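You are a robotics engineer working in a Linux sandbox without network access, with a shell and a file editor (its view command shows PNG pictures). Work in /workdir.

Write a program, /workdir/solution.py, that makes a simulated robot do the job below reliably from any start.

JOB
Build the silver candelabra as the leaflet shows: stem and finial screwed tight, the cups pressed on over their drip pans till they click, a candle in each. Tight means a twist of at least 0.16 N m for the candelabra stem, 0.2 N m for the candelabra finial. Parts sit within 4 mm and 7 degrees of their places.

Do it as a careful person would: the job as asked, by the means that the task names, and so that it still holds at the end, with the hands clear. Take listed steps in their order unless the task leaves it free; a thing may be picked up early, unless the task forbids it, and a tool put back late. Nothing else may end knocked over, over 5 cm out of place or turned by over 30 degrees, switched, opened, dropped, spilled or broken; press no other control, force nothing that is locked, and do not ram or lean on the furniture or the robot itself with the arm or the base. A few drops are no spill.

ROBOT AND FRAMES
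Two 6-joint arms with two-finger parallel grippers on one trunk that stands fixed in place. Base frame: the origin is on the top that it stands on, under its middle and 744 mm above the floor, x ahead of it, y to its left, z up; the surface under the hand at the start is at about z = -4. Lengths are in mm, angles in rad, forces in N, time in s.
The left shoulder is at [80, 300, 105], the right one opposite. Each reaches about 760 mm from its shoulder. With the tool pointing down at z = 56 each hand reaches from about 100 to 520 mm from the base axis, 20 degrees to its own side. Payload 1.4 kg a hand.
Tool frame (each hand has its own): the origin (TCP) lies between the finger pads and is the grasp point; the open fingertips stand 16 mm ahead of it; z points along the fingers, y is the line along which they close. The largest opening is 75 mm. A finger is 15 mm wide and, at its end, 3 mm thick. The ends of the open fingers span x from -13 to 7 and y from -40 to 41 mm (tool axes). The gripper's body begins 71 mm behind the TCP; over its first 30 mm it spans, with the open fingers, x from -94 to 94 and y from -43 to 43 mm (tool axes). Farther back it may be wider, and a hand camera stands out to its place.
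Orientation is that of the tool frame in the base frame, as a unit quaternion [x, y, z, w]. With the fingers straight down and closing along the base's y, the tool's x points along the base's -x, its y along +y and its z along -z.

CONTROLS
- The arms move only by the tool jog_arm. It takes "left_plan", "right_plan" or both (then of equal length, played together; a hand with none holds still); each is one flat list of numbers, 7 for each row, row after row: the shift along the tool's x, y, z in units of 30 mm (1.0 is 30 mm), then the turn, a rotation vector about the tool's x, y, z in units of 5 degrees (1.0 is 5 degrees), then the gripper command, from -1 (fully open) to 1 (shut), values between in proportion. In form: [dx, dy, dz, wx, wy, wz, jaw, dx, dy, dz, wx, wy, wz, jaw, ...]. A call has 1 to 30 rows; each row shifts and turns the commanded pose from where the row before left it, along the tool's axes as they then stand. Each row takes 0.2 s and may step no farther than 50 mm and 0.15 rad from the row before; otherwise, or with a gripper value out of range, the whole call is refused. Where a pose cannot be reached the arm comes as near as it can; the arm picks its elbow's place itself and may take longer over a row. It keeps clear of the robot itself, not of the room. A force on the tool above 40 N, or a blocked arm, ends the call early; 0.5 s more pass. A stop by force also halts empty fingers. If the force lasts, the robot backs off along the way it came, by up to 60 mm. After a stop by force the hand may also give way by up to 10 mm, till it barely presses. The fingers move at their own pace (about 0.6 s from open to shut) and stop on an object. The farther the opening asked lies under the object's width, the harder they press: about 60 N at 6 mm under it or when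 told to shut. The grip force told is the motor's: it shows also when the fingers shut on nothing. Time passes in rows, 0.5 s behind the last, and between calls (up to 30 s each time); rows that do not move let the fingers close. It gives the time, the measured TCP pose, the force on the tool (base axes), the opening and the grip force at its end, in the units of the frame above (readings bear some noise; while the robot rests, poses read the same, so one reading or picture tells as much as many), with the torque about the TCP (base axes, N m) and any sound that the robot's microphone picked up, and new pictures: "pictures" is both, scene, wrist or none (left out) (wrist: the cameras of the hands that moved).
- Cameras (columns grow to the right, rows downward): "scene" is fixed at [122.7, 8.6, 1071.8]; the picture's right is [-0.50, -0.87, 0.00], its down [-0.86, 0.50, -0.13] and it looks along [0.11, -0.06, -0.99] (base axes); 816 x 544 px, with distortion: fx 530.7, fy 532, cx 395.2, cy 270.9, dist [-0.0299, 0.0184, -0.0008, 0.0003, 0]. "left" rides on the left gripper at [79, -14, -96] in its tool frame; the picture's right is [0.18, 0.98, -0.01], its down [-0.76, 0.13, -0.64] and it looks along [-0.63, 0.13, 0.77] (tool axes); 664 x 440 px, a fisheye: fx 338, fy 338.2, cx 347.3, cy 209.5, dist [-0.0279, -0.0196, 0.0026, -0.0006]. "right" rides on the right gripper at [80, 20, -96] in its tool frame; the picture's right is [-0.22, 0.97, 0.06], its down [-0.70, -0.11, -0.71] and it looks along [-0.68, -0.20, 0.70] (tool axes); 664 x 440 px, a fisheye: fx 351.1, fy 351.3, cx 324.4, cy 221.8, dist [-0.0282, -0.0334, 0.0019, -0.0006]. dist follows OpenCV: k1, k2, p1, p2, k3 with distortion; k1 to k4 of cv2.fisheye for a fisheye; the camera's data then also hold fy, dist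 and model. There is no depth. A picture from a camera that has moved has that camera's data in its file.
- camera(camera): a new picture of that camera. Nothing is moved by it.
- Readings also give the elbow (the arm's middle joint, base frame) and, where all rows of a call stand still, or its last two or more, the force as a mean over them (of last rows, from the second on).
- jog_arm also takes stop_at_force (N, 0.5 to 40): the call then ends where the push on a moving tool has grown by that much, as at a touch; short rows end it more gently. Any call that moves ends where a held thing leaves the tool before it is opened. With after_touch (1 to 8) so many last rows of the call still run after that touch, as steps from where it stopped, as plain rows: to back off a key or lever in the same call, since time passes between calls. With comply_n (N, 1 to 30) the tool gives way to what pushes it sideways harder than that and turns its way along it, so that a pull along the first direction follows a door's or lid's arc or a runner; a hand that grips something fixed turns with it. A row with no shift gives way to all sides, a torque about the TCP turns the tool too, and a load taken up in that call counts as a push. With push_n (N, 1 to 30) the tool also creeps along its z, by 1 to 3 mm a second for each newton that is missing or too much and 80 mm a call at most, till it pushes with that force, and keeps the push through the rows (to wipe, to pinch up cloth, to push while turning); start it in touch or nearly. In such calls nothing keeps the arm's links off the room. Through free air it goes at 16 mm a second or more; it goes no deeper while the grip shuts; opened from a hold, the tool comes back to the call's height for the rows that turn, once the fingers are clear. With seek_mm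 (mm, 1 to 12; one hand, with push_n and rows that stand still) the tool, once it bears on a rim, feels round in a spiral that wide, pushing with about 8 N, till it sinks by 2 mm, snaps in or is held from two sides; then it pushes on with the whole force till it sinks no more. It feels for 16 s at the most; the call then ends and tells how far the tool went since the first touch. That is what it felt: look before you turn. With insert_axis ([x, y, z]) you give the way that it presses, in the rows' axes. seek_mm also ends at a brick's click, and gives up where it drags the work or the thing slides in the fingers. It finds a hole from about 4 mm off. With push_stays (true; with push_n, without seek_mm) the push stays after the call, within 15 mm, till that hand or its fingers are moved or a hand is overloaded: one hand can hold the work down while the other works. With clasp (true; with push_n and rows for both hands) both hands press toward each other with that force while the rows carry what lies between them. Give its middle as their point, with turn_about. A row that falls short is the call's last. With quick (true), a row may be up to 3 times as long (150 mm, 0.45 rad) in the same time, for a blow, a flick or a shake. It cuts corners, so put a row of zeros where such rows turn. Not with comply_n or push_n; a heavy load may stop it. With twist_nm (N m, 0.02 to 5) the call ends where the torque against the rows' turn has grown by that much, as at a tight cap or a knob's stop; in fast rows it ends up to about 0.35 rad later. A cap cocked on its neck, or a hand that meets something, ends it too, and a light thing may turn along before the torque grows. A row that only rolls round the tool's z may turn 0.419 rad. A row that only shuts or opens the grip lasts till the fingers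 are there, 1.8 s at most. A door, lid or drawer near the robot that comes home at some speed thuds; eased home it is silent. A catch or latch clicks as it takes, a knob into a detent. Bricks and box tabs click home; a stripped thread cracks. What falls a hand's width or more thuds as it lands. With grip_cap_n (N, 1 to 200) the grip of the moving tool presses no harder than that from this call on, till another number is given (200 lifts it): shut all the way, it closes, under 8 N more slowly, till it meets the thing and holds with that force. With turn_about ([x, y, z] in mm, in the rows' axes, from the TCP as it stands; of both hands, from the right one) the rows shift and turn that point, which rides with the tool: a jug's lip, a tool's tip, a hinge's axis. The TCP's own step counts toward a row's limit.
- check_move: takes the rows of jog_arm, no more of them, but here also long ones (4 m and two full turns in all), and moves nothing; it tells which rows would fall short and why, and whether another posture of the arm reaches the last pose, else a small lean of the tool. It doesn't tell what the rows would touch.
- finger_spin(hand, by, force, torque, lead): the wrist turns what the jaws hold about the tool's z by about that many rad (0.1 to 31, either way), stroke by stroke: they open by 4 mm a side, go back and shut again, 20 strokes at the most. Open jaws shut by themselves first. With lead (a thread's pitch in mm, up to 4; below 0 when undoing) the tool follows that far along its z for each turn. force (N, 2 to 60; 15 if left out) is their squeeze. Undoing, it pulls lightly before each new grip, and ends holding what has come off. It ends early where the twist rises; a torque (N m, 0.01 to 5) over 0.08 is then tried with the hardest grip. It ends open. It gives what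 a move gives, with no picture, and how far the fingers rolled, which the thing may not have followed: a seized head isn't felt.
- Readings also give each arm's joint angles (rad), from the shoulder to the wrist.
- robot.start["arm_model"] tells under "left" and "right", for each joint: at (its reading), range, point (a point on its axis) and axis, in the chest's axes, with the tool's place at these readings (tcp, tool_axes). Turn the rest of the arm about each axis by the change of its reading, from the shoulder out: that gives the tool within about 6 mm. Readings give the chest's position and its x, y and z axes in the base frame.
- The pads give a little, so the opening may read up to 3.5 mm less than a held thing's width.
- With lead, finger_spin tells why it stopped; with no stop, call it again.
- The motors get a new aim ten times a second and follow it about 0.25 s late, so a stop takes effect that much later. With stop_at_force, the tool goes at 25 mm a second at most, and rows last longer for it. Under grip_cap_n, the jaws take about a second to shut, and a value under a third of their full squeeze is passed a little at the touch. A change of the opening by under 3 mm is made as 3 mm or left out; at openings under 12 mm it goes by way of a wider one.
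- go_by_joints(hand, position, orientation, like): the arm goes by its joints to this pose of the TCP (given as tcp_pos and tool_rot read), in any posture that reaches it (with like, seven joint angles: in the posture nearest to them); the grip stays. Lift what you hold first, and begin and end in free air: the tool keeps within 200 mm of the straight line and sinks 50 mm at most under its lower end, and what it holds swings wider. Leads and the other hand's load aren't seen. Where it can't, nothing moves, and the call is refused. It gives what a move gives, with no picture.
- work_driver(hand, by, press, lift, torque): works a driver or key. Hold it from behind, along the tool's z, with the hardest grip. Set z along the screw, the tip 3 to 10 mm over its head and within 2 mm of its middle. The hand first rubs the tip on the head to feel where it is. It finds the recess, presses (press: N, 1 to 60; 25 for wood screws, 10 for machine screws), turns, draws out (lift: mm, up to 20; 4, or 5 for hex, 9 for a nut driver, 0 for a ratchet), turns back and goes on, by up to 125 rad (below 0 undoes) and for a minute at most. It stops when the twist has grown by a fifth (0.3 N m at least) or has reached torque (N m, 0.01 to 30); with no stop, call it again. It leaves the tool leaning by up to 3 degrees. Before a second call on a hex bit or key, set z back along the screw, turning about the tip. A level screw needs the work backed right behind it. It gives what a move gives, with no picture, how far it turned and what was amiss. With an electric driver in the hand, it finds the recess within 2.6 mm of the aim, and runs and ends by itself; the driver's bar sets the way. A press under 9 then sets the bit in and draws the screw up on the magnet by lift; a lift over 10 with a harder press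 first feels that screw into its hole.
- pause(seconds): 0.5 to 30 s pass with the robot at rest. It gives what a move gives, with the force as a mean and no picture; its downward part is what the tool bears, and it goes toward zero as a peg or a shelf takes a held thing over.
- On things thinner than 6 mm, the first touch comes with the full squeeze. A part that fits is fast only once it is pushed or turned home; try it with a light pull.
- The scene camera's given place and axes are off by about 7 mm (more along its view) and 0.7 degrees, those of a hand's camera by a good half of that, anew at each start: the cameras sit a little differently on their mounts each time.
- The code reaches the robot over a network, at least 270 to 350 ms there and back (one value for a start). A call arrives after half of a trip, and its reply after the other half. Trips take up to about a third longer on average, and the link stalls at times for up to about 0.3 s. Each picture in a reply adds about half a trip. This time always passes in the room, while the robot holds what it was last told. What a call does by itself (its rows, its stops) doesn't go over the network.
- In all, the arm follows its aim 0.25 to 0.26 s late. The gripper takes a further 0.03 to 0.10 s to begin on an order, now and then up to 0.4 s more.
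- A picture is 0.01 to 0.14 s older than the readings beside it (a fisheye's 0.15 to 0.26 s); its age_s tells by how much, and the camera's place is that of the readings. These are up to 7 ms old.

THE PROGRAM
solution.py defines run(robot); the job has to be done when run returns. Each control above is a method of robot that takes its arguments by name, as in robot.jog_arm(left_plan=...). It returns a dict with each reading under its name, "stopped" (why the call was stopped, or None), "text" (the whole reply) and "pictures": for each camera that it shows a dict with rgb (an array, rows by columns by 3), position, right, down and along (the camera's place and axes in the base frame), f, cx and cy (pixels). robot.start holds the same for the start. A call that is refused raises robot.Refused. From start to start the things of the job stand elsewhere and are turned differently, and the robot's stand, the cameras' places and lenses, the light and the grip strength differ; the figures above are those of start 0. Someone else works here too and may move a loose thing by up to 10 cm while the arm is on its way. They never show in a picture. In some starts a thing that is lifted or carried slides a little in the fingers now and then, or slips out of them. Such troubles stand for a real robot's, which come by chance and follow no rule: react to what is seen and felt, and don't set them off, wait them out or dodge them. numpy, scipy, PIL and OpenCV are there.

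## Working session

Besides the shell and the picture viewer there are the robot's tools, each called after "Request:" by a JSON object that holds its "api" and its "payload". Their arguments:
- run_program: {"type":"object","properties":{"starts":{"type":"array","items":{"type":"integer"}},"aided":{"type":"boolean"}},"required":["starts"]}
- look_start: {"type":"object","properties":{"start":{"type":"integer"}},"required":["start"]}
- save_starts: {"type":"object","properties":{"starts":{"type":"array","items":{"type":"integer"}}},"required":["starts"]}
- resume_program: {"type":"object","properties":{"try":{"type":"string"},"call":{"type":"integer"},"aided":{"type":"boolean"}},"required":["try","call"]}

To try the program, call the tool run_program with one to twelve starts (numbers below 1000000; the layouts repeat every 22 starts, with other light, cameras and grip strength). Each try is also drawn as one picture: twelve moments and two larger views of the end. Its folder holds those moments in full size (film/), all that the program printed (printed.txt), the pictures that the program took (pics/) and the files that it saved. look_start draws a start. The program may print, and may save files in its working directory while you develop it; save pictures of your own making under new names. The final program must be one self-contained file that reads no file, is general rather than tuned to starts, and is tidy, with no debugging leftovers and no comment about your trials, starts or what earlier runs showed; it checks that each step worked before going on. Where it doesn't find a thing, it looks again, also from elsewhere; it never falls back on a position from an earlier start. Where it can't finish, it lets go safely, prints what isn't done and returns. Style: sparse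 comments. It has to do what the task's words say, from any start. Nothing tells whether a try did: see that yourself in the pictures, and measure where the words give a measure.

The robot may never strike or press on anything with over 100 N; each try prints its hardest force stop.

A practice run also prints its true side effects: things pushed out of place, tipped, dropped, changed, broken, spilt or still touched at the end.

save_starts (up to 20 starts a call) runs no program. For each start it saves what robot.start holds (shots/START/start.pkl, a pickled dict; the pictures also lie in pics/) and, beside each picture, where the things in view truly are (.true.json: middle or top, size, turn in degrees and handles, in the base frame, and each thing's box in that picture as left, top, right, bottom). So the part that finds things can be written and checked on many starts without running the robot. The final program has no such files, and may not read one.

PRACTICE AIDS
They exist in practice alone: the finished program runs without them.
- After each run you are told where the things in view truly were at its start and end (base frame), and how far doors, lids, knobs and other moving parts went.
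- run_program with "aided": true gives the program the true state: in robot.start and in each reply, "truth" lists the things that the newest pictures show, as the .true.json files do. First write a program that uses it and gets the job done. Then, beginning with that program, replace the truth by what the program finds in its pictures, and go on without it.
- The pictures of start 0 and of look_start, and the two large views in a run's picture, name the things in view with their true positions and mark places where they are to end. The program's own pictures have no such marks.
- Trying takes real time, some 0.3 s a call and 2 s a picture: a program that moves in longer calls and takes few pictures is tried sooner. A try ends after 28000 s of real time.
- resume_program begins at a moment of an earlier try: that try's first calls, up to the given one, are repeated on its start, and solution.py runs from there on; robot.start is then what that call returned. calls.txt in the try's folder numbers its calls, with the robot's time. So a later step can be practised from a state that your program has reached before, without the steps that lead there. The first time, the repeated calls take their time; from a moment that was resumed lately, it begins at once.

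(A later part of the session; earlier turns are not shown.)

```bash
cd /workdir && cat src/00_head.py src/10_arm.py src/20_shapes.py src/25_parts.py src/26_grasps.py
```

```text
"""Builds the candelabra: stem, hub, finial, arms, drip pans, cups, candles."""
import itertools

import cv2
import numpy as np
from scipy import ndimage
from scipy.spatial import ConvexHull
from scipy.spatial.transform import Rotation

DEG = np.pi / 180
UP = np.array([0.0, 0.0, 1.0])
SIDE = {"left": -1.0, "right": 1.0}


class Failed(Exception):
    """A step did not work out."""


# ---------------------------------------------------------------- geometry

def unit(v):
    v = np.asarray(v, float)
    return v / (np.linalg.norm(v, axis=-1, keepdims=True) + 1e-12)


def norm(v):
    return np.linalg.norm(v, axis=-1)


def rotation(v):
    return Rotation.from_rotvec(v).as_matrix()


def rotvec(R):
    return Rotation.from_matrix(R).as_rotvec()


def about(axis, angle):
    """Rotation matrices about the x, y or z axis (0, 1, 2)."""
    angle = np.asarray(angle, float)
    i, j = (axis + 1) % 3, (axis + 2) % 3
    R = np.zeros(angle.shape + (3, 3))
    R[..., axis, axis] = 1
    R[..., i, i] = R[..., j, j] = np.cos(angle)
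    R[..., j, i] = np.sin(angle)
    R[..., i, j] = -R[..., j, i]
    return R


def frame(R=np.eye(3), p=(0, 0, 0)):
    R, p = np.asarray(R, float), np.asarray(p, float)
    T = np.zeros(np.broadcast_shapes(R.shape[:-2], p.shape[:-1]) + (4, 4))
    T[..., :3, :3], T[..., :3, 3], T[..., 3, 3] = R, p, 1
    return T


def inv(T):
    R = np.swapaxes(T[..., :3, :3], -1, -2)
    return frame(R, -(R @ T[..., :3, 3:])[..., 0])


def apply(T, P):
    P = np.asarray(P, float)
    if P.ndim == 1:
        return T[..., :3, :3] @ P + T[..., :3, 3]
    return P @ np.swapaxes(T[..., :3, :3], -1, -2) + T[..., None, :3, 3]


def shifted(T, v):
    return frame(p=v) @ T


def turned(T, R, centre):
    return frame(R, centre - R @ centre) @ T


def between(a, b):
    """The smallest rotation that takes direction a to direction b."""
    c = np.cross(a, b)
    return rotation(unit(c) * np.arctan2(norm(c), np.dot(a, b)))


def tilt(T):
    return np.arccos(np.clip(T[..., 2, 2], -1, 1))


def heading(v):
    return np.arctan2(v[..., 1], v[..., 0])


def wrap(a, period=2 * np.pi):
    return (a + period / 2) % period - period / 2


# ---------------------------------------------------------------- kinematics

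LOW = np.array([-2.583, -1.536, 0.035, -1.536, 0.035, -2.059])
HIGH = np.array([3.019, 2.059, 3.054, 1.536, 3.107, 2.059])
FLIP = np.diag([-1.0, 1.0, -1.0])
TCP = np.array([44.0, 0.0, 166.3])


class Chain:
    def __init__(self, name):
        self.name, self.side = name, SIDE[name]
        self.base = np.array([60, -300 * self.side, 105])

    def links(self, q):
        """Frames of the upper arm, forearm, wrist and tool."""
        q, s, quarter = np.moveaxis(q, -1, 0), self.side, np.pi / 2
        upper = frame(about(2, s * q[0]), self.base) @ frame(about(1, q[1]), (20, 0, 0))
        fore = upper @ frame(about(1, q[2] - quarter), (0, 0, 264))
        wrist = fore @ frame(about(1, q[3] - quarter), (245, 0, 60))
        R = about(0, s * (quarter - q[4])) @ about(2, -s * q[5]) @ FLIP
        return upper, fore, wrist, wrist @ frame(R, R @ TCP - 74 * UP)

    def forward(self, q):
        return self.links(q)[-1]

    def inverse(self, T):
        """Joint angles for tool poses, NaN where they are too far away."""
        R = T[..., :3, :3]
        wrist = T[..., :3, 3] - R @ TCP - self.base
        turn = heading(wrist)
        M = about(2, -turn) @ R @ FLIP
        pitch = np.arctan2(M[..., 0, 2], M[..., 2, 2])
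        r, z = norm(wrist[..., :2]) - 20 + 74 * np.sin(pitch), wrist[..., 2] + 74 * np.cos(pitch)
        a, b = 264, np.hypot(245, 60)
        cos = (r * r + z * z - a * a - b * b) / (2 * a * b)
        bend = np.arccos(np.where(np.abs(cos) <= 1, cos, np.nan))
        shoulder = np.arctan2(r, z) - np.arctan2(b * np.sin(bend), a + b * cos)
        elbow = bend - np.arctan2(245, 60)
        return np.stack([self.side * turn, shoulder, elbow + np.pi / 2, pitch - shoulder - elbow + np.pi / 2,
                         np.pi / 2 + self.side * np.arcsin(np.clip(M[..., 1, 2], -1, 1)),
                         -self.side * np.arctan2(M[..., 1, 0], M[..., 1, 1])], -1)

    def jacobian(self, q, point=(0, 0, 0)):
        """Shift of a point of the tool, and the tool's turn, for each joint."""
        T, moved = self.forward(q), self.forward(q + 1e-5 * np.eye(6))
        return np.c_[apply(moved, point) - apply(T, point), rotvec(moved[:, :3, :3] @ T[:3, :3].T)] / 1e-5


def play(q):
    """How far the joints are from their limits."""
    return np.nan_to_num(np.minimum(q - LOW, HIGH - q).min(-1), nan=-1)


def straight(a, b, steps):
    """Poses from a to b, without a."""
    t = np.linspace(0, 1, steps + 1)[1:, None]
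    return frame(rotation(t * rotvec(b[:3, :3] @ a[:3, :3].T)) @ a[:3, :3], a[:3, 3] + t * (b - a)[:3, 3])


# ---------------------------------------------------------------- shapes

class Field:
    """Signed distance to a plane figure, or distance to an open line."""
    STEP = 0.25

    def __init__(self, loops, closed=True):
        points = np.concatenate(loops)
        self.low = points.min(0) - 8
        self.size = ((points.max(0) + 8 - self.low) / self.STEP).astype(int)
        mask = np.zeros(self.size, np.uint8)
        drawn = [np.round((a - self.low)[:, ::-1] / self.STEP).astype(np.int32) for a in loops]
        if closed:
            cv2.fillPoly(mask, drawn, 1)
        else:
            cv2.polylines(mask, drawn, False, 1)
        inside = np.maximum(cv2.distanceTransform(mask, cv2.DIST_L2, 0) - 1, 0)
        self.grid = (cv2.distanceTransform(1 - mask, cv2.DIST_L2, 0) - inside) * self.STEP

    def __call__(self, a, b):
        a, b = (a - self.low[0]) / self.STEP + 0.5, (b - self.low[1]) / self.STEP + 0.5
        i, j = np.clip(a, 0, self.size[0] - 1), np.clip(b, 0, self.size[1] - 1)
        return self.grid[i.astype(int), j.astype(int)] + np.hypot(a - i, b - j) * self.STEP


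def along(a, b, step):
    n = max(1, int(round(norm(b - a) / step)))
    return a + (b - a) * ((np.arange(n) + 0.5) / n)[:, None]


def columns(*parts):
    rows = max(len(a) for a in parts if np.ndim(a) == 2)
    return np.hstack([np.broadcast_to(a, (rows, np.shape(a)[-1])) for a in parts])


# A solid is (distance function, rings, creases). A ring is centre, axis, radius and
# slope of a round surface; a crease is point, tangent and the two faces' normals.

def lathe(profile, x=0.0, step=1.5):
    """A turned solid from its (radius, height) outline, bottom first."""
    P = np.array(profile, float)
    field = Field([np.vstack([P, P[::-1] * [-1, 1]])])
    normals = unit(np.diff(P, axis=0))[:, ::-1] * [1, -1]
    rings, creases = [], []
    for a, b, n in zip(P, P[1:], normals):
        if n[0] > 0.15:
            r, z = along(a, b, step).T
            rings.append(columns([x, 0], z[:, None], UP, r[:, None], [n[1] / n[0]]))
    for (r, z), m, n in zip(P[1:], normals, normals[1:]):
        if m @ n < np.cos(24 * DEG) and r > 1:
            t = np.linspace(0, 2 * np.pi, int(2 * np.pi * r / step) + 4, endpoint=False)
            e = np.c_[np.cos(t), np.sin(t), 0 * t]
            creases.append(columns(e * r + [x, 0, z], np.cross(UP, e), e * m[0] + UP * m[1], e * n[0] + UP * n[1]))
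    return lambda X: field(np.hypot(X[..., 0] - x, X[..., 1]), X[..., 2]), rings, creases


def prism(loops, low, high, step=1.5):
    """An upright prism; outlines run anticlockwise, holes clockwise."""
    loops = [np.array(a, float) for a in loops]
    field, creases = Field(loops), []
    for loop in loops:
        P = np.c_[loop, np.zeros(len(loop))]
        T = unit(np.roll(P, -1, 0) - P)
        N = np.cross(T, UP)
        for a, b, t, n, before in zip(P, np.roll(P, -1, 0), T, N, np.roll(N, 1, 0)):
            creases.append(columns(along(a, b, step) + UP * low, t, n, -UP))
            creases.append(columns(along(a, b, step) + UP * high, t, n, UP))
            if n @ before < 0.7:
                creases.append(columns(along(a + UP * low, a + UP * high, step), UP, n, before))

    def distance(X):
        return np.maximum(field(X[..., 0], X[..., 1]), np.maximum(low - X[..., 2], X[..., 2] - high))
    return distance, [], creases


def tube(path, radius, step=1.5):
    """A round rod along an (x, z) path."""
    path = np.array(path, float)
    field = Field([path], closed=False)
    P = np.insert(path, 1, 0, axis=1)
    rings = [columns(along(a, b, step), unit(b - a), [radius, 0]) for a, b in zip(P, P[1:])]
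    return lambda X: np.hypot(field(X[..., 0], X[..., 2]), X[..., 1]) - radius, rings, []


def square(half, x=0.0):
    return np.array([[1, -1], [1, 1], [-1, 1], [-1, -1]]) * half + [x, 0]


def arc(radius, start, end, count):
    t = np.linspace(start, end, count) * DEG
    return radius * np.c_[np.cos(t), np.sin(t)]


class Shape:
    def __init__(self, *solids):
        self.fields = [s[0] for s in solids]
        self.rings = np.vstack([np.zeros((0, 8))] + [r for s in solids for r in s[1]])
        creases = np.vstack([c for s in solids for c in s[2]])
        self.creases = creases[self.distance(creases[:, :3]) > -0.6]
        c, a, r = self.rings[:, :3], self.rings[:, 3:6], self.rings[:, 6:7]
        skin = [c + r * (np.cos(t) * np.cross(a, [0, 1, 0]) + [0, np.sin(t), 0]) for t in np.arange(16) * np.pi / 8]
        self.skin = np.vstack(skin + [self.creases[:, :3]])
        self.sparse = self.skin[np.unique(np.round(self.skin / 6), axis=0, return_index=True)[1]]
        self.centre = (self.skin.min(0) + self.skin.max(0)) / 2
        self.radius = norm(self.skin - self.centre).max()

    def distance(self, X):
        return np.min([f(X) for f in self.fields], axis=0)

    def hides(self, P, eye, slack=-0.35):
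        """Which of the points lie behind this shape as seen from the eye."""
        d = unit(eye - P)
        nearest = ((self.centre - P) * d).sum(1)
        close = (norm(P + d * nearest[:, None] - self.centre) < self.radius + 2) & (nearest > -self.radius)
        t = np.maximum(nearest[close, None] - self.radius, 1) + np.arange(0, 2 * self.radius, 1.5)
        close[close] = self.distance(P[close, None] + d[close, None] * t[..., None]).min(1) < slack
        return close

    def edges(self, eye, thin=1):
        """Visible outline and crease points, with their tangents and weights."""
        rings, creases = self.rings[::thin], self.creases[::thin]
        c, a, r, s = rings[:, :3], rings[:, 3:6], rings[:, 6:7], rings[:, 7:8]
        height = ((eye - c) * a).sum(1, keepdims=True)
        across = eye - c - height * a
        cos = (r - s * height) / (norm(across)[:, None] + 1e-9)
        has = np.abs(cos[:, 0]) < 0.98
        sin = np.sqrt(np.maximum(1 - cos ** 2, 0))
        P, T = [], []
        for sign in (-1, 1):
            e = cos * unit(across) + sign * sin * np.cross(a, unit(across))
            P.append((c + r * e)[has])
            T.append(unit(a - s * e)[has])
        look = unit(eye - creases[:, :3])
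        m, n = creases[:, 6:9], creases[:, 9:]
        fm, fn = (m * look).sum(1), (n * look).sum(1)
        seen = np.maximum(fm, fn) > 0
        inner = np.where((m * n).sum(1) < 0.6, 0.7, 0.35)
        weight = np.r_[np.ones(2 * has.sum()), np.where(fm * fn < 0, 1, inner)[seen]]
        P, T = np.vstack(P + [creases[seen, :3]]), np.vstack(T + [creases[seen, 3:6]])
        free = ~self.hides(P, eye)
        return P[free], T[free], weight[free]


def hub_outline():
    quarter = np.vstack([[[28, -7.4], [28, 7.4]], arc(14.2, 31.4, 58.6, 4)])
    turns = [about(2, k * np.pi / 2)[:2, :2].T for k in range(4)]
    holes = [square(3.9, SOCKET_RADIUS)[::-1] @ t for t in turns]
    return [np.vstack([quarter @ t for t in turns]), arc(7, 345, 0, 24), *holes]


SOCKET_RADIUS, ARM_SPAN = 20.5, 75.0
SHAPES = {
    "foot": Shape(lathe([(0, 0), (69.5, 0), (69, 6.9), (64, 10), (57.5, 15.1), (34.5, 20.2), (21, 29), (17, 34),
                         (3.5, 34), (3.5, 46.5), (2.5, 47.5), (0, 47.5)], step=2)),
    "stem": Shape(lathe([(3.8, 12), (3.8, 0), (16, 0), (16, 14), (10.3, 22), (14.2, 34), (14.2, 56), (9, 70.8),
                         (12.4, 79), (12.4, 85), (6.6, 85), (6.6, 103.7), (3.5, 103.7), (3.5, 117.5), (2.5, 118.5),
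                         (0, 118.5)])),
    "hub": Shape(prism(hub_outline(), 0, 22)),
    "finial": Shape(lathe([(3.8, 12), (3.8, 0), (11.1, 0), (11.1, 13.7), (7.3, 20), (13.2, 33), (13.2, 45.7),
                           (4.2, 56.2), (5.3, 62.4), (0, 68.5)])),
    "arm": Shape(prism([square(3.5)], -19.8, 1), prism([square(5.7)], 0, 6.1),
                 tube([(0, 4), (3, 16.6), (11, 22.8), (22, 20.8), (30.6, 9.2), (42.2, -5), (55.8, -9.1),
                       (68.4, -4.1), (ARM_SPAN, 5.6), (ARM_SPAN, 15)], 3.6),
                 lathe([(0, 12.7), (3.6, 12.7), (10.9, 20.4), (10.9, 23.5), (3.6, 23.5), (3.6, 38.7), (3, 39.7),
                        (0, 39.7)], ARM_SPAN)),
    "pan": Shape(lathe([(4.2, 2.3), (4.2, 0), (10, 0), (26, 5.3), (26, 11.4), (24.7, 11.4), (24.7, 5.7), (10, 2.3),
                        (4.2, 2.3), (4.2, 2.2)])),
    "cup": Shape(lathe([(0, 0), (9.4, 0), (9.3, 3.6), (8.1, 6.6), (8.4, 11), (13.5, 17.2), (13.5, 35.1), (14.1, 38),
                        (11.4, 38), (10.5, 36), (10.5, 20), (0, 20)])),
    "candle": Shape(lathe([(0, 0), (10, 0), (10, 82), (2.5, 94), (0.8, 94), (0.8, 102), (0, 102)])),
}
WEIGHT = {"foot": 20, "stem": 3.6, "hub": 1.3, "finial": 1.6, "arm": 0.8, "pan": 0.4, "cup": 0.7, "candle": 0.25}
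BALANCE = {"stem": (0, 0, 45), "finial": (0, 0, 31), "arm": (42, 0, 10)}


class Part:
    def __init__(self, kind, pose):
        self.kind, self.pose, self.shape, self.weight = kind, pose, SHAPES[kind], WEIGHT[kind]
        self.balance = np.array(BALANCE.get(kind, self.shape.centre), float)
        self.placed = False

    @property
    def centre(self):
        return apply(self.pose, self.shape.centre)

    @property
    def body(self):
        return self.shape, self.pose


# ---------------------------------------------------------------- ways to take hold

def across(lean, sink=None):
    """The tool gripping a rod that runs up the z axis, leaning so many degrees from straight above.

    The fingertips pass the rod's middle by sink mm."""
    R = about(1, lean * DEG) @ FLIP
    if sink is None:
        return frame(R) @ frame(p=(1, 0, -7))
    corner = R @ np.array([[7.5, 0, 16], [-6, 0, 16]]).T
    side = np.sign(lean)
    return frame(R, (-side * (sink + (side * corner[0]).min()), 0, -(R @ [0, 0, 16 - sink])[2]))


class Grasps:
    """Tool poses in the part's frame, by kind of hold and by the part's symmetry."""

    def __init__(self, holds, turns, force=200, spare=9):
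        poses, self.width, self.cost = (np.array(a) for a in zip(*holds))
        self.poses = frame(about(2, np.arange(turns) * 2 * np.pi / turns)) @ poses[:, None]
        self.force, self.opening = force, np.minimum(self.width + 2 * spare, 75)


def round_holds(height, width, leans, sink=None):
    return [(shifted(across(s * lean, sink if lean > 48 else None), height * UP), width, (lean / 60) ** 2)
            for lean in leans for s in (-1, 1)]


def arm_holds():
    holds = []
    for x, z, slope, cost in ((30, 9.9, -52, 0), (37, 1.3, -51, 0.1), (49, -7, -17, 0.4), (55.8, -9, 0, 0.6),
                              (62, -6.6, 22, 0.8)):
        station = frame(about(1, (90 - slope) * DEG), (x, 0, z))
        for roll, lean, sink in itertools.product((0, 45, 78, 90, 102, 135), (60, 75, 90, 105, 120), (3.5, 5.5)):
            for half, s in itertools.product((0, 180), (-1, 1)):
                pose = station @ frame(about(2, (roll + half) * DEG)) @ across(s * lean, sink)
                holds.append((pose, 7.2, cost + 0.4 * (5.5 - sink) + 0.3 * abs(lean - 90) / 30))
    return holds


LEANS = (20, 30, 40, 53, 57, 61, 66, 72, 80, 90)
GRASPS = {
    "stem": Grasps(round_holds(45, 28.4, LEANS, 11), 24),
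    "hub": Grasps(round_holds(13, 55.6, (5, 15, 25, 35, 45)), 4),
    "finial": Grasps(round_holds(40, 26, LEANS, 10), 24),
    "arm": Grasps(arm_holds(), 1, spare=6),
    "pan": Grasps(round_holds(8.5, 52, (5, 12, 19, 26, 33, 40)), 24, force=25),
    "cup": Grasps(round_holds(29, 27, LEANS, 10), 24),
    "candle": Grasps(round_holds(62, 20, LEANS, 7), 24, force=15),
}
```

```bash
cd /workdir && cat src/28_view.py src/30_fit.py src/40_robot.py
```

```text
# ---------------------------------------------------------------- pictures

class Block:
    """A convex solid that can stand in the way of a camera."""

    def __init__(self, corners):
        self.corners = np.array(corners, float)
        self.planes = ConvexHull(self.corners).equations

    def hides(self, P, eye, slack):
        a, b = (X @ self.planes[:, :3].T + self.planes[:, 3] - slack for X in (P, eye))
        t = a / (a - b + 1e-9)
        return np.where(a > b, t, 0).max(1, initial=0) < np.where(a < b, t, 1).min(1, initial=1)


class Balls:
    def __init__(self, centres, radii):
        self.centres, self.radii = centres, radii

    def hides(self, P, eye, slack):
        C, length = self.centres - eye, norm(P - eye)[:, None]
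        ahead = (P - eye) / length @ C.T
        t = np.clip(ahead, 0, length)
        return ((C * C).sum(1) - 2 * t * ahead + t * t < (self.radii + slack) ** 2).any(1)


FINGER_CORNERS = np.array([(x, y, z) for z, far, thick in ((16, -6, 3), (-50, -80, 28), (-66, -80, 28))
                           for x in (far, 7.5) for y in (0, thick)])
FINGERS = {side: Block(FINGER_CORNERS * [1, side, 1]) for side in (-1, 1)}
PALM = Block(list(itertools.product((-94, 12), (-62, 62), (-60, -110))))


def hand_bodies(tool, opening):
    return [(FINGERS[s], tool @ frame(p=(0, s * opening / 2, 0))) for s in (-1, 1)] + [(PALM, tool)]


def concealed(P, eye, bodies, slack=1.0):
    return np.any([np.zeros(len(P), bool)] + [s.hides(apply(inv(T), P), apply(inv(T), eye), slack) for s, T in bodies], 0)


class View:
    def __init__(self, picture):
        self.rgb = np.asarray(picture["rgb"])
        self.f = np.array([picture["f"], picture.get("fy", picture["f"])])
        self.middle = np.array([picture["cx"], picture["cy"]])
        self.k = np.array(picture.get("dist", [0] * 5), float)
        self.fisheye = picture.get("model") == "fisheye"
        u, _, v = np.linalg.svd(np.array([picture["right"], picture["down"], picture["along"]]).T)
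        self.pose = frame(u @ v, picture["position"])
        self.clutter, self.edges = [], None

    @property
    def eye(self):
        return self.pose[:3, 3]

    def local(self, P):
        return (P - self.eye) @ self.pose[:3, :3]

    def pixels(self, X):
        k = self.k
        if self.fisheye:
            r = np.hypot(X[..., 0], X[..., 1]) + 1e-9
            t = np.minimum(np.arctan2(r, X[..., 2]), 1.35)
            gain = t * np.polyval([*k[::-1], 1], t * t) / r
            return X[..., :2] * gain[..., None] * self.f + self.middle
        x, y = (np.clip(X[..., i] / np.maximum(X[..., 2], 1e-3), -2, 2) for i in (0, 1))
        r2 = x * x + y * y
        gain = np.polyval([k[4], k[1], k[0], 1], r2) + 2 * k[2] * y + 2 * k[3] * x
        return np.stack([x * gain + k[3] * r2, y * gain + k[2] * r2], -1) * self.f + self.middle

    def project(self, P):
        return self.pixels(self.local(P))

    def lit(self):
        """The mask of the lens's image circle."""
        mask = np.zeros(self.rgb.shape[:2], np.uint8)
        bright = cv2.blur(self.rgb.max(-1), (5, 5)) > 12
        cv2.fillConvexPoly(mask, cv2.convexHull(np.argwhere(bright)[:, ::-1].astype(np.int32)), 1)
        return cv2.erode(mask, np.ones((9, 9)), borderValue=0)

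    def tensor(self):
        """Gradient tensor of brightness and colour: energy, two oriented parts, validity."""
        if self.edges is None:
            L = np.log(self.rgb.astype(np.float32) + 25)
            colour = np.dstack([5 * (L[..., 0] - L[..., 1]), 2.5 * (L[..., 2] - L[..., 1])])
            C = np.dstack([blur(L.mean(-1), 0.6), blur(colour, 1.0)]) / (0.04 * 32)
            gx, gy = cv2.Scharr(C, cv2.CV_32F, 1, 0), cv2.Scharr(C, cv2.CV_32F, 0, 1)
            xx, yy, xy = (gx * gx).sum(-1), (gy * gy).sum(-1), (gx * gy).sum(-1)
            self.edges = np.dstack([xx + yy, xx - yy, 2 * xy, np.ones_like(xx)]) * self.lit()[..., None]
        return self.edges


def blur(image, sigma):
    return cv2.GaussianBlur(image, (0, 0), sigma)


def sample(image, uv):
    return cv2.remap(image, uv.astype(np.float32), None, cv2.INTER_LINEAR)


# ---------------------------------------------------------------- fitting shapes to pictures

def edge_profiles(view, P, T, reach):
    """How much of an edge there is at each step across the projected model edges."""
    uv = view.project(P)
    tangent = view.project(P + 0.5 * T) - uv
    length = norm(tangent) * norm(P - view.eye) / (0.5 * view.f[0])
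    n = unit(tangent)[:, ::-1] * [1, -1]
    t = np.arange(-reach, reach + 0.01, 0.5)
    at = (uv[:, None] + n[:, None] * t[:, None]).astype(np.float32)
    S = cv2.remap(view.tensor(), at[..., 0], at[..., 1], cv2.INTER_LINEAR)
    aligned = S[..., 1] * (n[:, :1] ** 2 - n[:, 1:] ** 2) + S[..., 2] * 2 * n[:, :1] * n[:, 1:]
    g = cv2.GaussianBlur(np.sqrt(np.maximum(S[..., 0] + aligned, 0) / 2), (5, 1), 1.0)
    before, after = np.roll(g, 1, 1), np.roll(g, -1, 1)
    peak = (g > before) & (g >= after)
    peak[:, :2] = peak[:, -2:] = False
    i, j = np.nonzero(peak)
    top, a, b = g[i, j], before[i, j], after[i, j]
    place = 2 * (j + (a - b) / (2 * (a + b - 2 * top)))
    strength = np.clip(aligned[i, j] / (S[i, j, 0] + 1e-9), 0, 1) ** 3 * top ** 1.5 / (top ** 1.5 + 1)
    peaks = np.zeros((len(P), 2 * len(t) - 1), np.float32)
    peaks[i, np.round(place).astype(int)] = strength
    return peaks, n, length, S[:, len(t) // 2, 3] > 0.5


def spread(peaks, sigma):
    """Each peak widened to a bell of that many pixels."""
    out = peaks.copy()
    for k in range(1, min(int(10 * sigma) + 1, peaks.shape[1])):
        bell = peaks * np.float32(np.exp(-0.5 * (k / 4 / sigma) ** 2))
        np.maximum(out[:, k:], bell[:, :-k], out=out[:, k:])
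        np.maximum(out[:, :-k], bell[:, k:], out=out[:, :-k])
    return out


def visible_edges(view, bodies, others=(), thin=1):
    """Edges of the (shape, pose) bodies that the view can see."""
    found = []
    for k, (shape, pose) in enumerate(bodies):
        P, T, w = shape.edges(apply(inv(pose), view.eye), thin)
        P, T = apply(pose, P), T @ pose[:3, :3].T
        for m, (other, where) in enumerate([*bodies, *others]):
            if m != k:
                back = inv(where)
                free = ~other.hides(apply(back, P), apply(back, view.eye), -0.35 if m < len(bodies) else 1.0)
                P, T, w = P[free], T[free], w[free]
        found.append((P, T, w))
    return [np.concatenate(a) for a in zip(*found)]


def displaced(pose, d, centre):
    return shifted(turned(pose, rotation(d[3:]), centre), d[:3])


def freedom(shift, turn, axes=np.eye(3)):
    """Likely errors of a pose: mm along and degrees about the axes."""
    sigma = np.r_[np.broadcast_to(shift, 3), np.broadcast_to(turn, 3) * DEG]
    return (np.kron(np.eye(2), axes) * sigma)[:, sigma > 0]


def fit(views, group, pose, free, others=(), centre=None, stages=(2.0, 1.2, 0.8, 0.7), thin=1):
    """Fits a rigid group of (shape, offset) to the views. Returns the pose and a score of 0 to 1."""
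    if isinstance(group, Shape):
        group = [(group, np.eye(4))]
    if centre is None:
        centre = np.mean([apply(offset, shape.centre) for shape, offset in group], axis=0)
    rng, size = np.random.default_rng(0), free.shape[1]
    x, score = np.zeros(size), 0.0
    for stage, sigma in enumerate(stages):
        now = displaced(pose, free @ x, apply(pose, centre))
        reach = (24, 10, 6)[min(stage, 2)] if size else 4
        tables, rates, weights = [], [], []
        for view in views:
            bodies = [(shape, now @ offset) for shape, offset in group]
            P, T, w = visible_edges(view, bodies, [*others, *view.clutter], thin * (2 if sigma > 1 else 1))
            if not len(P):
                continue
            peaks, n, length, seen = edge_profiles(view, P, T, reach)
            grad = np.stack([((view.project(P + e / 2) - view.project(P - e / 2)) * n).sum(1) for e in np.eye(3)], 1)
            tables.append(peaks[seen])
            rates.append((np.c_[grad, np.cross(P - apply(now, centre), grad)] @ free)[seen])
            weights.append((w * np.minimum(length, 1))[seen])
        if sum(map(len, weights)) < 8:
            return pose, 0.0
        table, J, w = spread(np.vstack(tables), sigma), np.vstack(rates), np.concatenate(weights)
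        w, J = (w / w.sum()).astype(np.float32), (4 * J.T).astype(np.float32)
        first = np.arange(len(w), dtype=np.int32) * table.shape[1]

        def support(steps):
            at = np.clip(steps.astype(np.float32) @ J + (4 * reach + 0.5), 0, 8 * reach).astype(np.int32)
            return table.ravel()[at + first] @ w

        # An annealed swarm, whose steps move the edges by about the same amount in all directions.
        swarm = np.zeros((1, size))
        stiffness = (J * w) @ J.T / 16
        for pixels in np.geomspace(reach / 4, sigma / 10, 9) if size else ():
            shake = np.linalg.cholesky(np.linalg.inv(stiffness / pixels ** 2 + np.eye(size) * reach / 4 / pixels))
            trial = swarm[rng.integers(len(swarm), size=500)] + rng.standard_normal((500, size)) @ shake.T
            trial = np.vstack([swarm, trial])
            swarm = trial[np.argsort(0.003 * ((trial + x) ** 2).sum(1) - support(trial))[:25]]
        x, score = x + swarm[0], float(support(swarm[:1])[0])
    return displaced(pose, free @ x, apply(pose, centre)), score


def evidence(views, group, pose, others=()):
    return fit(views, group, pose, np.zeros((6, 0)), others, stages=(0.8,))[1]


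# ---------------------------------------------------------------- moving a soft arm

STIFFNESS = np.array([80, 80, 80, 10, 10, 10]) * 1000.0
FRICTION = np.array([0.33, 1.0, 0.9, 0.75, 0.7, 0.55]) * DEG
SLACK = np.array([0.16, 0.05, 0.05, 0.09, 0.15, 0.23]) * DEG
FLEX = np.array([0, 0.06, 0, 0.5, 0.3, 0]) * DEG / 1000
SCATTER = np.array([0.08, 0.25, 0.25, 0.2, 0.2, 0.15]) * DEG
SUBSETS = np.array(list(itertools.product((0, 1), repeat=6)))
HAND_WEIGHT, HAND_CENTRE = 10.8, (-31, 0, -112)


class Arm(Chain):
    """Paths are given in true joint angles; the aim is set ahead of them by friction and load."""

    def __init__(self, name, robot):
        super().__init__(name)
        self.robot = robot
        self.read(robot.start)
        self.aim, self.drive, self.bias, self.aim_known = self.reading.copy(), np.zeros(6), np.zeros((2, 6)), True
        self.offset, self.jaw, self.grip_cap = np.zeros(6), 75.0, 200
        self.part, self.hold, self.next_postures = None, None, []
        self.mount = inv(self.forward(self.reading)) @ View(robot.start["pictures"][name]).pose

    def read(self, reply):
        self.reply = reply
        self.reading = np.delete(reply[self.name + "_joint angles"], 2)
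        self.opening = reply[self.name + "_opening"]
        self.force = np.array(reply.get(self.name + "_mean force", reply[self.name + "_ft_force"]))
        self.torque = np.array(reply[self.name + "_ft_torque"])

    def load(self, q):
        if self.part is None:
            return np.zeros(6)
        return -self.part.weight * self.jacobian(q, apply(self.hold, self.part.balance))[:, 2]

    def bend(self, q):
        return FLEX * (self.load(q) - HAND_WEIGHT * self.jacobian(q, HAND_CENTRE)[:, 2])

    def joints(self):
        wound = np.clip((self.aim - self.reading) / (0.5 * DEG), -1, 1)
        return self.reading + self.offset + self.bend(self.reading) - SLACK * wound

    def pose(self):
        return self.forward(self.joints())

    def aim_for(self, q, drive, push=0.0, point=(0, 0, 0)):
        torque = -self.load(q) - push * self.jacobian(q, point)[:, 2]
        lead = torque / STIFFNESS + drive * FRICTION + ((1 - drive) * self.bias[0] + (1 + drive) * self.bias[1]) / 2
        return q - self.offset - self.bend(q) + lead + SLACK * np.clip(lead / (0.5 * DEG), -1, 1)

    def send(self, aims, rest=2, **options):
        """Plays the aims, one row each unless the step is too long for that."""
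        path = [self.aim]
        for aim in np.clip(np.reshape(aims, (-1, 6)), LOW - 0.01, HIGH + 0.01):
            if not np.abs(self.inverse(self.forward(aim)) - aim).max() < 1e-3:
                raise Failed("the pose is out of reach")
            step = inv(self.forward(path[-1])) @ self.forward(aim)
            count = int(max(norm(step[:3, 3]) / 46, norm(rotvec(step[:3, :3])) / 0.138)) + 1
            path += list(np.linspace(path[-1], aim, count + 1)[1:])
        path = np.array(path + path[-1:] * rest)
        T = self.forward(path)
        steps = inv(T[:-1]) @ T[1:]
        rows = columns(steps[:, :3, 3] / 30, rotvec(steps[:, :3, :3]) / (5 * DEG), [1 - self.jaw / 37.5]).round(9)
        for first in range(0, len(rows), 30):
            last = min(first + 30, len(rows))
            plan = {self.name + "_plan": rows[first:last].ravel().tolist()}
            self.read(self.robot.jog_arm(**plan, **(options if last == len(rows) else {})))
            self.aim = path[last]
            trouble = self.reply["stopped"] or next((v for k, v in self.reply.items() if "out of reach" in k), None)
            if trouble:
                self.aim, self.drive, self.aim_known = self.reading.copy(), np.zeros(6), False
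                raise Failed(f"the {self.name} arm stopped: {trouble}")

    def follow(self, path, push=0.0, point=(0, 0, 0), rest=2, **options):
        if play(np.asarray(path)).min() < -0.04:
            raise Failed("the path is out of reach")
        aims = []
        for before, q, force in zip([self.joints(), *path], path, np.broadcast_to(push, len(path))):
            self.drive = np.clip(self.drive + (q - before) / (0.1 * DEG), -1, 1)
            aims.append(self.aim_for(q, self.drive, force, point))
        self.send(aims, rest, **options)

    def line(self, goal, pace=12.0, start=None):
        """Joint path along a straight line, in rows of about that many mm."""
        start = self.pose() if start is None else start
        length = max(norm((goal - start)[:3, 3]), 200 * norm(rotvec(goal[:3, :3] @ start[:3, :3].T)))
        return list(self.inverse(straight(start, goal, int(length / pace) + 1)))

    def rows_through(self, corners):
        """A joint path through the corners, cut into rows that slow down at both ends."""
        Q = np.vstack([corners[:1]] + [np.linspace(a, b, 30)[1:] for a, b in zip(corners, corners[1:])])
        T = self.forward(Q)
        steps = inv(T[:-1]) @ T[1:]
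        length = np.max([norm(steps[:, :3, 3]) / 40, norm(rotvec(steps[:, :3, :3])) / 0.125,
                         np.abs(np.diff(Q, axis=0)).max(1) / 0.16], axis=0)
        s = np.r_[0, np.cumsum(length + 1e-9)]
        pace = np.r_[0.5, np.ones(int(s[-1])), 0.6, 0.25]
        at = np.cumsum(pace) / pace.sum() * s[-1]
        return list(np.stack([np.interp(at, s, q) for q in Q.T], 1))

    def learn(self, wanted, stuck=False):
        """After a move through free air, adapts the lead of each joint in the direction it went."""
        change = 0.6 * (wanted - self.joints()) + 0.3 * DEG * self.drive * stuck
        self.bias = np.clip(self.bias + change * [self.drive < -0.9, self.drive > 0.9], -1.5 * DEG, 1.5 * DEG)

    def trim(self, goal, point=(0, 0, 0), tolerance=(1, 1, 2, 2, 2, 2.5), tries=5):
        """Brings a point of the tool within so many mm and degrees, moving as few joints as will do."""
        scale = np.array(tolerance) * [1, 1, 1, DEG, DEG, DEG]
        for _ in range(tries):
            q, T = self.joints(), self.pose()
            error = np.r_[apply(goal, point) - apply(T, point), rotvec(goal[:3, :3] @ T[:3, :3].T)] / scale
            parts = self.jacobian(q, point) / scale * SUBSETS[..., None]
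            steps = np.linalg.solve(parts @ parts.swapaxes(1, 2) + 30 * np.eye(6), (parts @ error)[..., None])
            misses = norm((steps * parts).sum(1) - error) ** 2 + ((SCATTER[:, None] * parts) ** 2).sum((1, 2))
            step = steps[misses.argmin(), :, 0]
            if norm(error) < 1 or not step.any():
                return
            self.drive, before = np.where(step == 0, 0.4 * self.drive, np.sign(step)), self.reading
            self.send([self.aim_for(q + step, self.drive)], rest=2)
            self.learn(q + step, np.abs(self.reading - before) < 0.03 * DEG)

    def grip(self, opening, force=None, rest=1):
        self.jaw = float(np.clip(opening, 0, 75))
        options = {} if force in (None, self.grip_cap) else {"grip_cap_n": force}
        self.grip_cap = force or self.grip_cap
        self.send([], rest, **options)

    def settle(self):
        """Rows are relative and their sum drifts; this tells the arm its aim outright."""
        T = self.forward(self.aim)
        try:
            self.read(self.robot.go_by_joints(
                hand=self.name, position=T[:3, 3].tolist(), like=np.insert(self.aim, 2, 0).tolist(),
                orientation=Rotation.from_matrix(T[:3, :3]).as_quat().tolist()))
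            self.aim_known = True
        except self.robot.Refused:
            self.send([], 2)
```

```bash
cd /workdir && cat src/50_room.py src/70_hands.py src/80_joining.py
```

```text
# ---------------------------------------------------------------- keeping clear

def finger_points():
    points = []
    for z in (16, 11, 5, -2, -9, -16, -24, -33, -43, -54):
        edge = np.interp(-z, [-16, -5, 2, 15, 30, 40, 47], [-6, -13, -18, -32, -50, -70, -94])
        for x in np.linspace(edge, 7.5, int((7.5 - edge) / (9.5 - 0.2 * z)) + 2):
            points += [(x, 0, z), (x, min(8.6 - 0.35 * z, 26), z)]
    return np.array(points)


def beads(a, b, count, radius):
    return columns(np.linspace(a, b, count), [radius])


FINGER_POINTS = finger_points()
PARKED = np.array([-0.7, -0.35, 1.8, 0.95, np.pi / 2, 0])


def arm_balls(arm, q):
    """Centres and radii of balls that cover the arm, the hand and its camera."""
    camera = (88, 17 * arm.side, -106)
    by_link = ([beads((0, -16, z), (0, 16, z), 2, 31) for z in np.linspace(0, 264, 8)],
               [beads((50, 0, 55), (245, 0, 60), 6, 36)],
               [beads((50, 0, -74), (78, 0, -74), 2, 35), beads((40, 0, -25), (40, 0, -25), 1, 30)],
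               [beads((-44, 0, -95), (-44, 0, -175), 4, 32), beads(camera, camera, 1, 20),
                beads((0, 0, -110), camera, 5, 9)] + [beads((-84, y, -74), (-3, y, -74), 5, 12) for y in (-33, 0, 33)])
    by_link = [np.vstack(balls) for balls in by_link]
    return (np.concatenate([apply(T, balls[:, :3]) for T, balls in zip(arm.links(q), by_link)], -2),
            np.concatenate([balls[:, 3] for balls in by_link]))


class Room:
    """The table, the parts on it, and all else as a map of heights."""
    CELL, CORNER, SIZE = 8.0, np.array([-120.0, -920.0]), (124, 214)

    def __init__(self, arms):
        self.arms, self.parts, self.rng = arms, [], np.random.default_rng(1)
        self.set_map(0.0, np.zeros(self.SIZE), np.zeros(self.SIZE))

    def set_map(self, table, floor, heights):
        self.table, self.floor, self.heights = table, table + floor, heights
        solid = (np.arange(48) + 0.5) * self.CELL < heights[..., None]
        solid[0, 0, 0] = True
        self.gap = (ndimage.distance_transform_edt(~solid) - 0.5 * ndimage.distance_transform_edt(solid)) * self.CELL

    def cells(self, P):
        at = ((P - [*self.CORNER, self.table]) / self.CELL).astype(int)
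        return tuple(np.moveaxis(np.clip(at, 0, np.array(self.gap.shape) - 1), -1, 0))

    def distance(self, P, reach, parts):
        """Distance from points to the nearest thing; beyond their reach it may be too large."""
        at = self.cells(P)
        mast = norm(P[..., :2]) - np.where(P[..., 2] < 40, 55, 30)
        d = np.min([self.gap[at], P[..., 2] - self.floor[at[:2]], mast], axis=0)
        for part in parts:
            offset = P - part.centre
            near = np.einsum("...i,...i", offset, offset) < (part.shape.radius + reach) ** 2
            if near.any():
                d[near] = np.minimum(d[near], part.shape.distance(apply(inv(part.pose), P[near])))
        return d

    def clearance(self, arm, Q, opening, parts=None, now=False):
        """Room around the arm in each posture, in units of what is needed; under 0 it touches.

        Unless it is for now, the hand is empty and the other arm parked."""
        parts = [p for p in self.parts if p is not arm.part] if parts is None else parts
        tool = arm.forward(Q)
        finger = FINGER_POINTS + np.broadcast_to(opening, len(Q))[:, None, None] * [0, 0.5, 0]
        balls, radii = arm_balls(arm, Q)
        points = [balls[:, 8:], apply(tool, finger), apply(tool, finger * [1, -1, 1])]
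        need = [np.where(radii[8:] > 30, 10, 6), *[1 + 0.06 * norm(FINGER_POINTS - 16 * UP)] * 2]
        if now and arm.part is not None:
            points.append(apply(tool @ arm.hold, arm.part.shape.sparse[::3]))
            need.append(np.full(points[-1].shape[1], 6))
        P, need, count = np.concatenate(points, 1), np.concatenate(need), len(radii) - 8
        size = np.r_[radii[8:], np.zeros(len(need) - count)]
        d = self.distance(P, size + 3 * need, parts)
        other = next(a for a in self.arms if a is not arm)
        coarse = np.r_[:count, count:len(need):9]
        postures = np.array([other.joints(), *other.next_postures] if now else [PARKED])
        theirs = arm_balls(other, postures)[0].reshape(-1, 3)
        for centres, radius, which in ((theirs, np.tile(radii, len(postures)) + 8, coarse),
                                       (balls[:, :14], radii[:14], coarse[14:]),
                                       (np.array([a.base - 70 * UP for a in self.arms]), 42, coarse[8:])):
            A, B = P[:, which], np.swapaxes(centres, -1, -2)
            squares = (A * A).sum(-1, keepdims=True) - 2 * A @ B + (B * B).sum(-2, keepdims=True)
            d[:, which] = np.minimum(d[:, which], (np.sqrt(np.abs(squares)) - radius).min(-1))
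        return ((d - size) / need).min(1)

    def route(self, arm, goal, tried=0):
        """Corners of a joint path to the goal."""
        start, rng = arm.joints(), np.random.default_rng(tried)
        opening = max(arm.opening, arm.jaw)
        ends = self.clearance(arm, np.array([start, goal]), opening, now=True)

        def shortfall(corners):
            Q = np.vstack([np.linspace(a, b, int(np.abs((a - b) * [2, 2, 2, 1, 1, 1]).max() / 0.08) + 2)
                           for a, b in zip(corners, corners[1:])])
            wanted = np.minimum(ends[0] + 8 * norm(Q - start), ends[1] + 8 * norm(Q - goal)) - 0.5
            return np.max(np.minimum(wanted, 3) - self.clearance(arm, Q, opening, now=True))

        best = (shortfall([start, goal]) if not tried else np.inf, [start, goal])
        for attempt in range(150):
            if best[0] <= attempt / 100:
                break
            shares = np.array([[0.5]] if attempt % 2 else [[0.15], [0.85]])
            vias = start + shares * (goal - start)
            vias += min(1, 0.2 + attempt / 40) * (rng.normal(0, 0.35, vias.shape) + [0, -0.5, -0.15, 0, 0, 0])
            vias = np.clip(vias, np.maximum(LOW + 0.1, [-9, -0.6, 0.5, -9, -9, -9]), HIGH - 0.1)
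            corners = [start, *vias, goal]
            if np.abs(arm.inverse(arm.forward(vias)) - vias).max() < 1e-3:
                best = min(best, (shortfall(corners), corners), key=lambda b: b[0])
        if best[0] > 2.7:
            raise Failed("there is no clear way")
        return np.array(best[1])

    def viewpoints(self, arm, focus, rate, near=165, far=340):
        """Clear postures whose camera has the focus in view, best first, and their costs."""
        count = 3000
        Q = self.rng.uniform([-0.8, 0.2, 1.5, -0.3, 0.6, -1.3], [0.8, 0.2, 1.5, 1.9, 2.54, 1.3], (count, 6))
        Q[:, 0] += arm.side * heading(focus - arm.base)
        R = (arm.forward(Q) @ arm.mount)[:, :3, :3]
        ray = unit(self.rng.uniform([-0.45, -0.42, 1], [0.45, -0.15, 1], (count, 3)))
        eyes = focus - (R @ ray[..., None])[..., 0] * self.rng.uniform(near, far, (count, 1))
        Q = arm.inverse(frame(R, eyes) @ inv(arm.mount))
        cost = np.nan_to_num(rate(eyes) + strain(Q) + 0.1 * norm(Q - arm.joints()), nan=np.inf)
        best = np.argsort(cost)[:min(300, (cost < 50).sum())]
        Q, eyes, cost = Q[best], eyes[best], cost[best]
        room = self.clearance(arm, Q, arm.opening, now=True) if len(Q) else cost
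        cost = cost + 0.3 * np.maximum(5 - room, 0)
        best = np.argsort(np.where(room > 2.9, cost, np.inf))[:(room > 2.9).sum()]
        return Q[best], eyes[best], cost[best]


# ---------------------------------------------------------------- choosing holds

BACK = frame(p=(0, 0, -45))


def strain(q):
    """The cost of postures near the joints' ends or stretched out."""
    stretched = np.maximum(0.62 - q[..., 2], 0) / 0.2 + np.maximum(np.abs(q[..., 4] - np.pi / 2) - 0.9, 0) / 0.3
    return np.where(play(q) > 0.04, np.maximum(1 - play(q) / 0.25, 0) ** 2 + stretched ** 2, np.inf)


def crowding(clearance):
    return np.maximum(2.5 - clearance, 0) ** 2 / 3 + 8 * np.maximum(0.3 - clearance, 0)


def hold_costs(room, arm, part, pose, lift, wanted=True):
    """What it costs this arm to have the part at that pose in each grasp, and to come and go."""
    grasps = GRASPS[part.kind]
    tool = pose @ grasps.poses
    Q = arm.inverse(np.stack([tool, tool @ BACK, shifted(tool, lift * UP)]))
    cost = strain(Q).max(0) + (tool[..., 2, 1] / 0.25) ** 2 * (tilt(pose) > 0.6)
    cost[~np.broadcast_to(wanted, len(cost))] = np.inf
    cost[(cost > 9) | (tool[..., 2, 2] > 0.2)] = np.inf
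    others = [p for p in room.parts if p is not part and norm(p.centre - pose[:3, 3]) < 450]
    for q, parts in ((Q[0], others + [Part(part.kind, pose)]), (Q[1], others), (Q[2], others)):
        at = np.nonzero(cost < 20)
        if len(at[0]):
            cost[at] += crowding(room.clearance(arm, q[at], grasps.opening[at[0]], parts))
    return np.where(cost < 20, cost, np.inf)


# ---------------------------------------------------------------- handling parts

class Hands:
    def __init__(self, robot):
        self.robot = robot
        self.arms = [Arm(name, robot) for name in SIDE]
        self.room = Room(self.arms)

    def look(self, arm):
        arm.send([], 1, pictures="wrist")
        view = View(arm.reply["pictures"][arm.name])
        other = self.other(arm)
        view.pose = arm.pose() @ arm.mount
        view.clutter = [*hand_bodies(arm.pose(), arm.opening), *hand_bodies(other.pose(), other.opening),
                        (Balls(*arm_balls(other, other.joints())), np.eye(4))]
        return view

    def other(self, arm):
        return next(a for a in self.arms if a is not arm)

    def move(self, arm, q):
        for tried in range(3):
            if not arm.aim_known:
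                arm.settle()
            try:
                arm.bias *= np.exp(-2 * norm(q - arm.joints()))
                arm.follow(arm.rows_through(self.room.route(arm, q, tried)), rest=0)
                arm.settle()
                return arm.learn(q)
            except Failed:
                if tried == 2:
                    raise

    def park(self, arm):
        if np.abs(arm.joints() - PARKED).max() > 0.1:
            self.move(arm, PARKED)

    def neighbours(self, *parts):
        return [p.body for p in self.room.parts if p not in parts and norm(p.centre - parts[0].centre) < 200]

    def pick(self, arm, part, grasp):
        grasps = GRASPS[part.kind]
        arm.jaw = grasps.opening[grasp[0]]
        self.move(arm, arm.inverse(part.pose @ grasps.poses[grasp] @ BACK))
        view = self.look(arm)
        part.pose, score = fit([view], part.shape, part.pose, freedom([3, 3, 1], [1, 1, 3]), self.neighbours(part))
        tool = part.pose @ grasps.poses[grasp]
        arm.follow(arm.line(tool, 8), rest=1)
        arm.trim(tool, (0, 0, 10), (2, 2, 1.5, 3, 3, 3), 2)
        arm.grip(0, grasps.force, rest=3)
        arm.part, arm.hold = part, inv(arm.pose()) @ part.pose
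        arm.follow(arm.line(shifted(tool, 40 * UP)))
        self.find_hold(arm, self.look(arm), 2)

    def find_hold(self, arm, view, doubt=1.0):
        part, tool = arm.part, arm.pose()
        free = freedom(doubt * np.array([1.5, 0.7, 1.5]), doubt * np.array([1.5, 3, 1.5]), tool[:3, :3])
        part.pose, score = fit([view], part.shape, tool @ arm.hold, free, centre=apply(inv(arm.hold), (0, 0, 8)))
        arm.hold = inv(tool) @ part.pose
        return score

    def release(self, arm):
        part, tool = arm.part, arm.pose()
        arm.part, arm.drive = None, np.zeros(6)
        arm.send([arm.reading], 1)
        arm.grip(arm.opening + (10 if part.kind == "arm" else 16))
        arm.follow(arm.line(tool @ BACK, 10))


# ---------------------------------------------------------------- putting parts together

# For each kind: where it sits on its host, how deep it goes in, how far above its place
# it comes to rest by itself, the height of its lower end, and whether that end is a peg.
JOINTS = {"stem": ((0, 0, 34), 13.5, 5.5, 0, False),
          "hub": ((0, 0, 85), 18.7, 0, 0, False),
          "finial": ((0, 0, 22), 11.5, 6.5, 0, False),
          "arm": ((SOCKET_RADIUS, 0, 22), 19.8, 0, -19.8, True),
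          "pan": ((ARM_SPAN, 0, 23.5), 16.2, 0, 0, False),
          "cup": ((ARM_SPAN, 0, 25.8), 13.9, 3, 0, False),
          "candle": ((0, 0, 20), 18, 0, 0, True)}
HOVER = 22.0


class Seat:
    def __init__(self, kind, host, turn=0.0):
        place, self.depth, self.proud, end, self.peg = JOINTS[kind]
        self.kind, self.host, self.tip = kind, host, end * UP
        self.offset = frame(about(2, turn)) @ frame(p=place)

    @property
    def pose(self):
        return self.host.pose @ self.offset

    @property
    def mouth(self):
        return apply(self.pose, self.tip + self.depth * UP)

    def above(self):
        """Where the part waits before it goes in; the arms keep away from the finial."""
        return self.pose @ frame(p=(8 * (self.kind == "arm"), 0, self.depth + HOVER + 12 * (self.kind == "hub")))

    def miss(self, pose):
        """Where the part's lower end is, seen from where it belongs."""
        return apply(inv(self.pose) @ pose, self.tip) - self.tip


class Fitter(Hands):
    def built(self):
        return [p for p in self.room.parts if p.placed]

    def locate(self, views, seat, free, others=()):
        """How the candelabra lies off where it was thought to be, judged near the seat."""
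        near = [p for p in self.built() if p is seat.host or norm(p.centre - seat.mouth) < 70]
        hiding = [p.body for p in self.built() if p not in near]
        return fit(views, [p.body for p in near], np.eye(4), free, [*hiding, *others], seat.mouth)

    def shift_built(self, change):
        for part in self.built():
            part.pose = change @ part.pose

    def watch(self, arm, seat):
        """Brings the other hand's camera to where it sees the joint from the side."""
        helper, focus = self.other(arm), seat.mouth
        tool = seat.pose @ frame(p=seat.depth * UP) @ inv(arm.hold)
        own = unit(apply(tool, arm.mount[:3, 3]) - focus)
        seated = seat.pose @ inv(arm.hold)
        arm.next_postures = [q for q in arm.inverse(np.array([seated, seated @ BACK])) if play(q) > -0.5]

        def rate(eyes):
            way = unit(eyes - focus)
            return norm(eyes - focus) / 150 + 4 * (way @ own) ** 4 + 4 * (way[:, 2] - 0.5) ** 2

        Q, eyes, cost = (a[:60] for a in self.room.viewpoints(helper, focus, rate))
        if not len(Q):
            return None
        points = np.vstack([apply(tool @ arm.hold, arm.part.shape.sparse), apply(seat.host.pose, seat.host.shape.sparse)])
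        weights = np.exp(-norm(points - focus) / 20)
        bodies = [*hand_bodies(tool, arm.opening), (Balls(*arm_balls(arm, arm.joints())), np.eye(4)),
                  *(p.body for p in self.built() if p is not seat.host)]
        hidden = [np.average(concealed(points, eye, bodies + hand_bodies(helper.forward(q), helper.opening), 3),
                             weights=weights) for q, eye in zip(Q, eyes)]
        self.move(helper, Q[np.argmin(cost + 8 * np.array(hidden))])
        return helper

    def gauge(self, arm, helper, seat, doubt=1.0):
        """Measures the held part and its seat against each other."""
        part, own = arm.part, self.look(arm)
        self.find_hold(arm, own, doubt)
        change, score = self.locate([own], seat, freedom(1.5 * doubt, 0), [part.body])
        self.shift_built(change)
        if helper:
            side = self.look(helper)
            for shift, turn in ((4, 1.5), (1, 0.5)):
                side.pose = inv(self.locate([side], seat, freedom(shift, 0.3), [part.body])[0]) @ side.pose
                change, score = self.locate([own, side], seat, freedom(0.7, [0.3, 0.3, turn]), [part.body])
                self.shift_built(change)
            part.pose = fit([own, side], part.shape, part.pose, freedom(2.5, 2.5), self.neighbours(part))[0]
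            arm.hold = inv(arm.pose()) @ part.pose
        return score

    def engage(self, arm, helper, seat, tried):
        """Lands the part tilted a little short of the mouth and slides it till its edge catches."""
        def tool(aside, height, leaning):
            where = seat.tip + aside + (seat.depth + height) * UP
            lean = rotation(np.cross(UP, way) * (7 if seat.peg else -7) * DEG * leaning)
            return seat.pose @ frame(lean, where) @ frame(p=-seat.tip) @ inv(arm.hold)

        ways = []
        for turn in (-45, 45, 0, -90, 90) if seat.kind == "arm" else range(0, 360, 45):
            way = about(2, turn * DEG)[:, 0]
            Q = arm.inverse(np.array([tool(-3 * way, 4, 1), tool(4 * way, -5, 1)]))
            cost = strain(Q).max()
            if cost < 99:
                cost += crowding(self.room.clearance(arm, Q, arm.opening, self.built()).min() - 0.5)
            ways.append((cost + sum(1 + way @ old for old in tried) + len(ways) / 100, way))
        way = min(ways, key=lambda w: w[0])[1]
        tried.append(way)

        def tip():
            return apply(arm.hold, seat.tip)

        for height in (24, 3.5) if seat.kind == "hub" and len(tried) == 1 else (3.5,):
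            start = tool(-2.5 * way * (seat.kind != "hub"), height, 1)
            arm.follow(arm.line(start, 5))
            arm.learn(arm.inverse(start))
            arm.trim(start, tip(), (2, 2, 2, 3, 3, 3), 2)
        self.gauge(arm, helper, seat, 0.6)
        arm.trim(tool(-2.5 * way, 3, 1), tip())
        self.report(arm, seat, "start")
        here = seat.miss(arm.pose() @ arm.hold)
        landing = np.linspace(here[2] - seat.depth, -2, 5)[1:]
        path = [tool(-2.5 * way, h, 1) for h in landing] + [tool(s * way, -1, 1) for s in np.linspace(-2.5, 6, 9)]
        arm.follow(arm.inverse(np.array(path)), np.r_[0, 0, 0, 0.5, 1.5, [2] * 8], tip(), rest=0)
        self.report(arm, seat, "slid")
        here = seat.miss(arm.pose() @ arm.hold)
        aside, height = here * [1, 1, 0], here[2] - seat.depth
        path = [tool(aside + 3 * (1 - t) * way, height - 1 - 3 * t, 1 - t) for t in np.linspace(0, 1, 7)[1:]]
        arm.follow(arm.inverse(np.array(path)), 2, tip(), rest=1)
        self.report(arm, seat, "upright")
        here = seat.miss(arm.pose() @ arm.hold)
        if here[2] < seat.depth - 2.8 and norm(here[:2]) < 5:
            return True
        arm.follow(arm.line(tool(here * [1, 1, 0], 6, 0), 4), rest=0)
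        return False

    def sink(self, arm, seat, push=3.0):
        """Pushes the engaged part down, rocking it where it sticks. Returns how high it stays."""
        rocking = 0
        for _ in range(12):
            before = seat.miss(arm.pose() @ arm.hold)
            t = np.linspace(0, 1, 13 if rocking else 5)[1:, None]
            circle = np.c_[np.cos(3 * np.pi * t), np.sin(3 * np.pi * t), 0 * t] * np.minimum(1, 5 * t * (1 - t) * 1.5)
            step = np.clip(before[2] - seat.proud + 1, 1, 3 if rocking else 7)
            poses = frame(rotation(circle * rocking * 2 * DEG), seat.tip + before - step * t * UP) @ frame(p=-seat.tip)
            arm.follow(arm.inverse(seat.pose @ poses @ inv(arm.hold)), push + rocking, apply(arm.hold, seat.tip), 1)
            self.report(arm, seat, f"sink {rocking}")
            height = seat.miss(arm.pose() @ arm.hold)[2]
            if height < before[2] - 1.2:
                rocking = 0
            elif height < seat.proud + 1.5 or rocking == 2:
                break
            else:
                rocking += 1
            if height < -4:
                break
        return height
```

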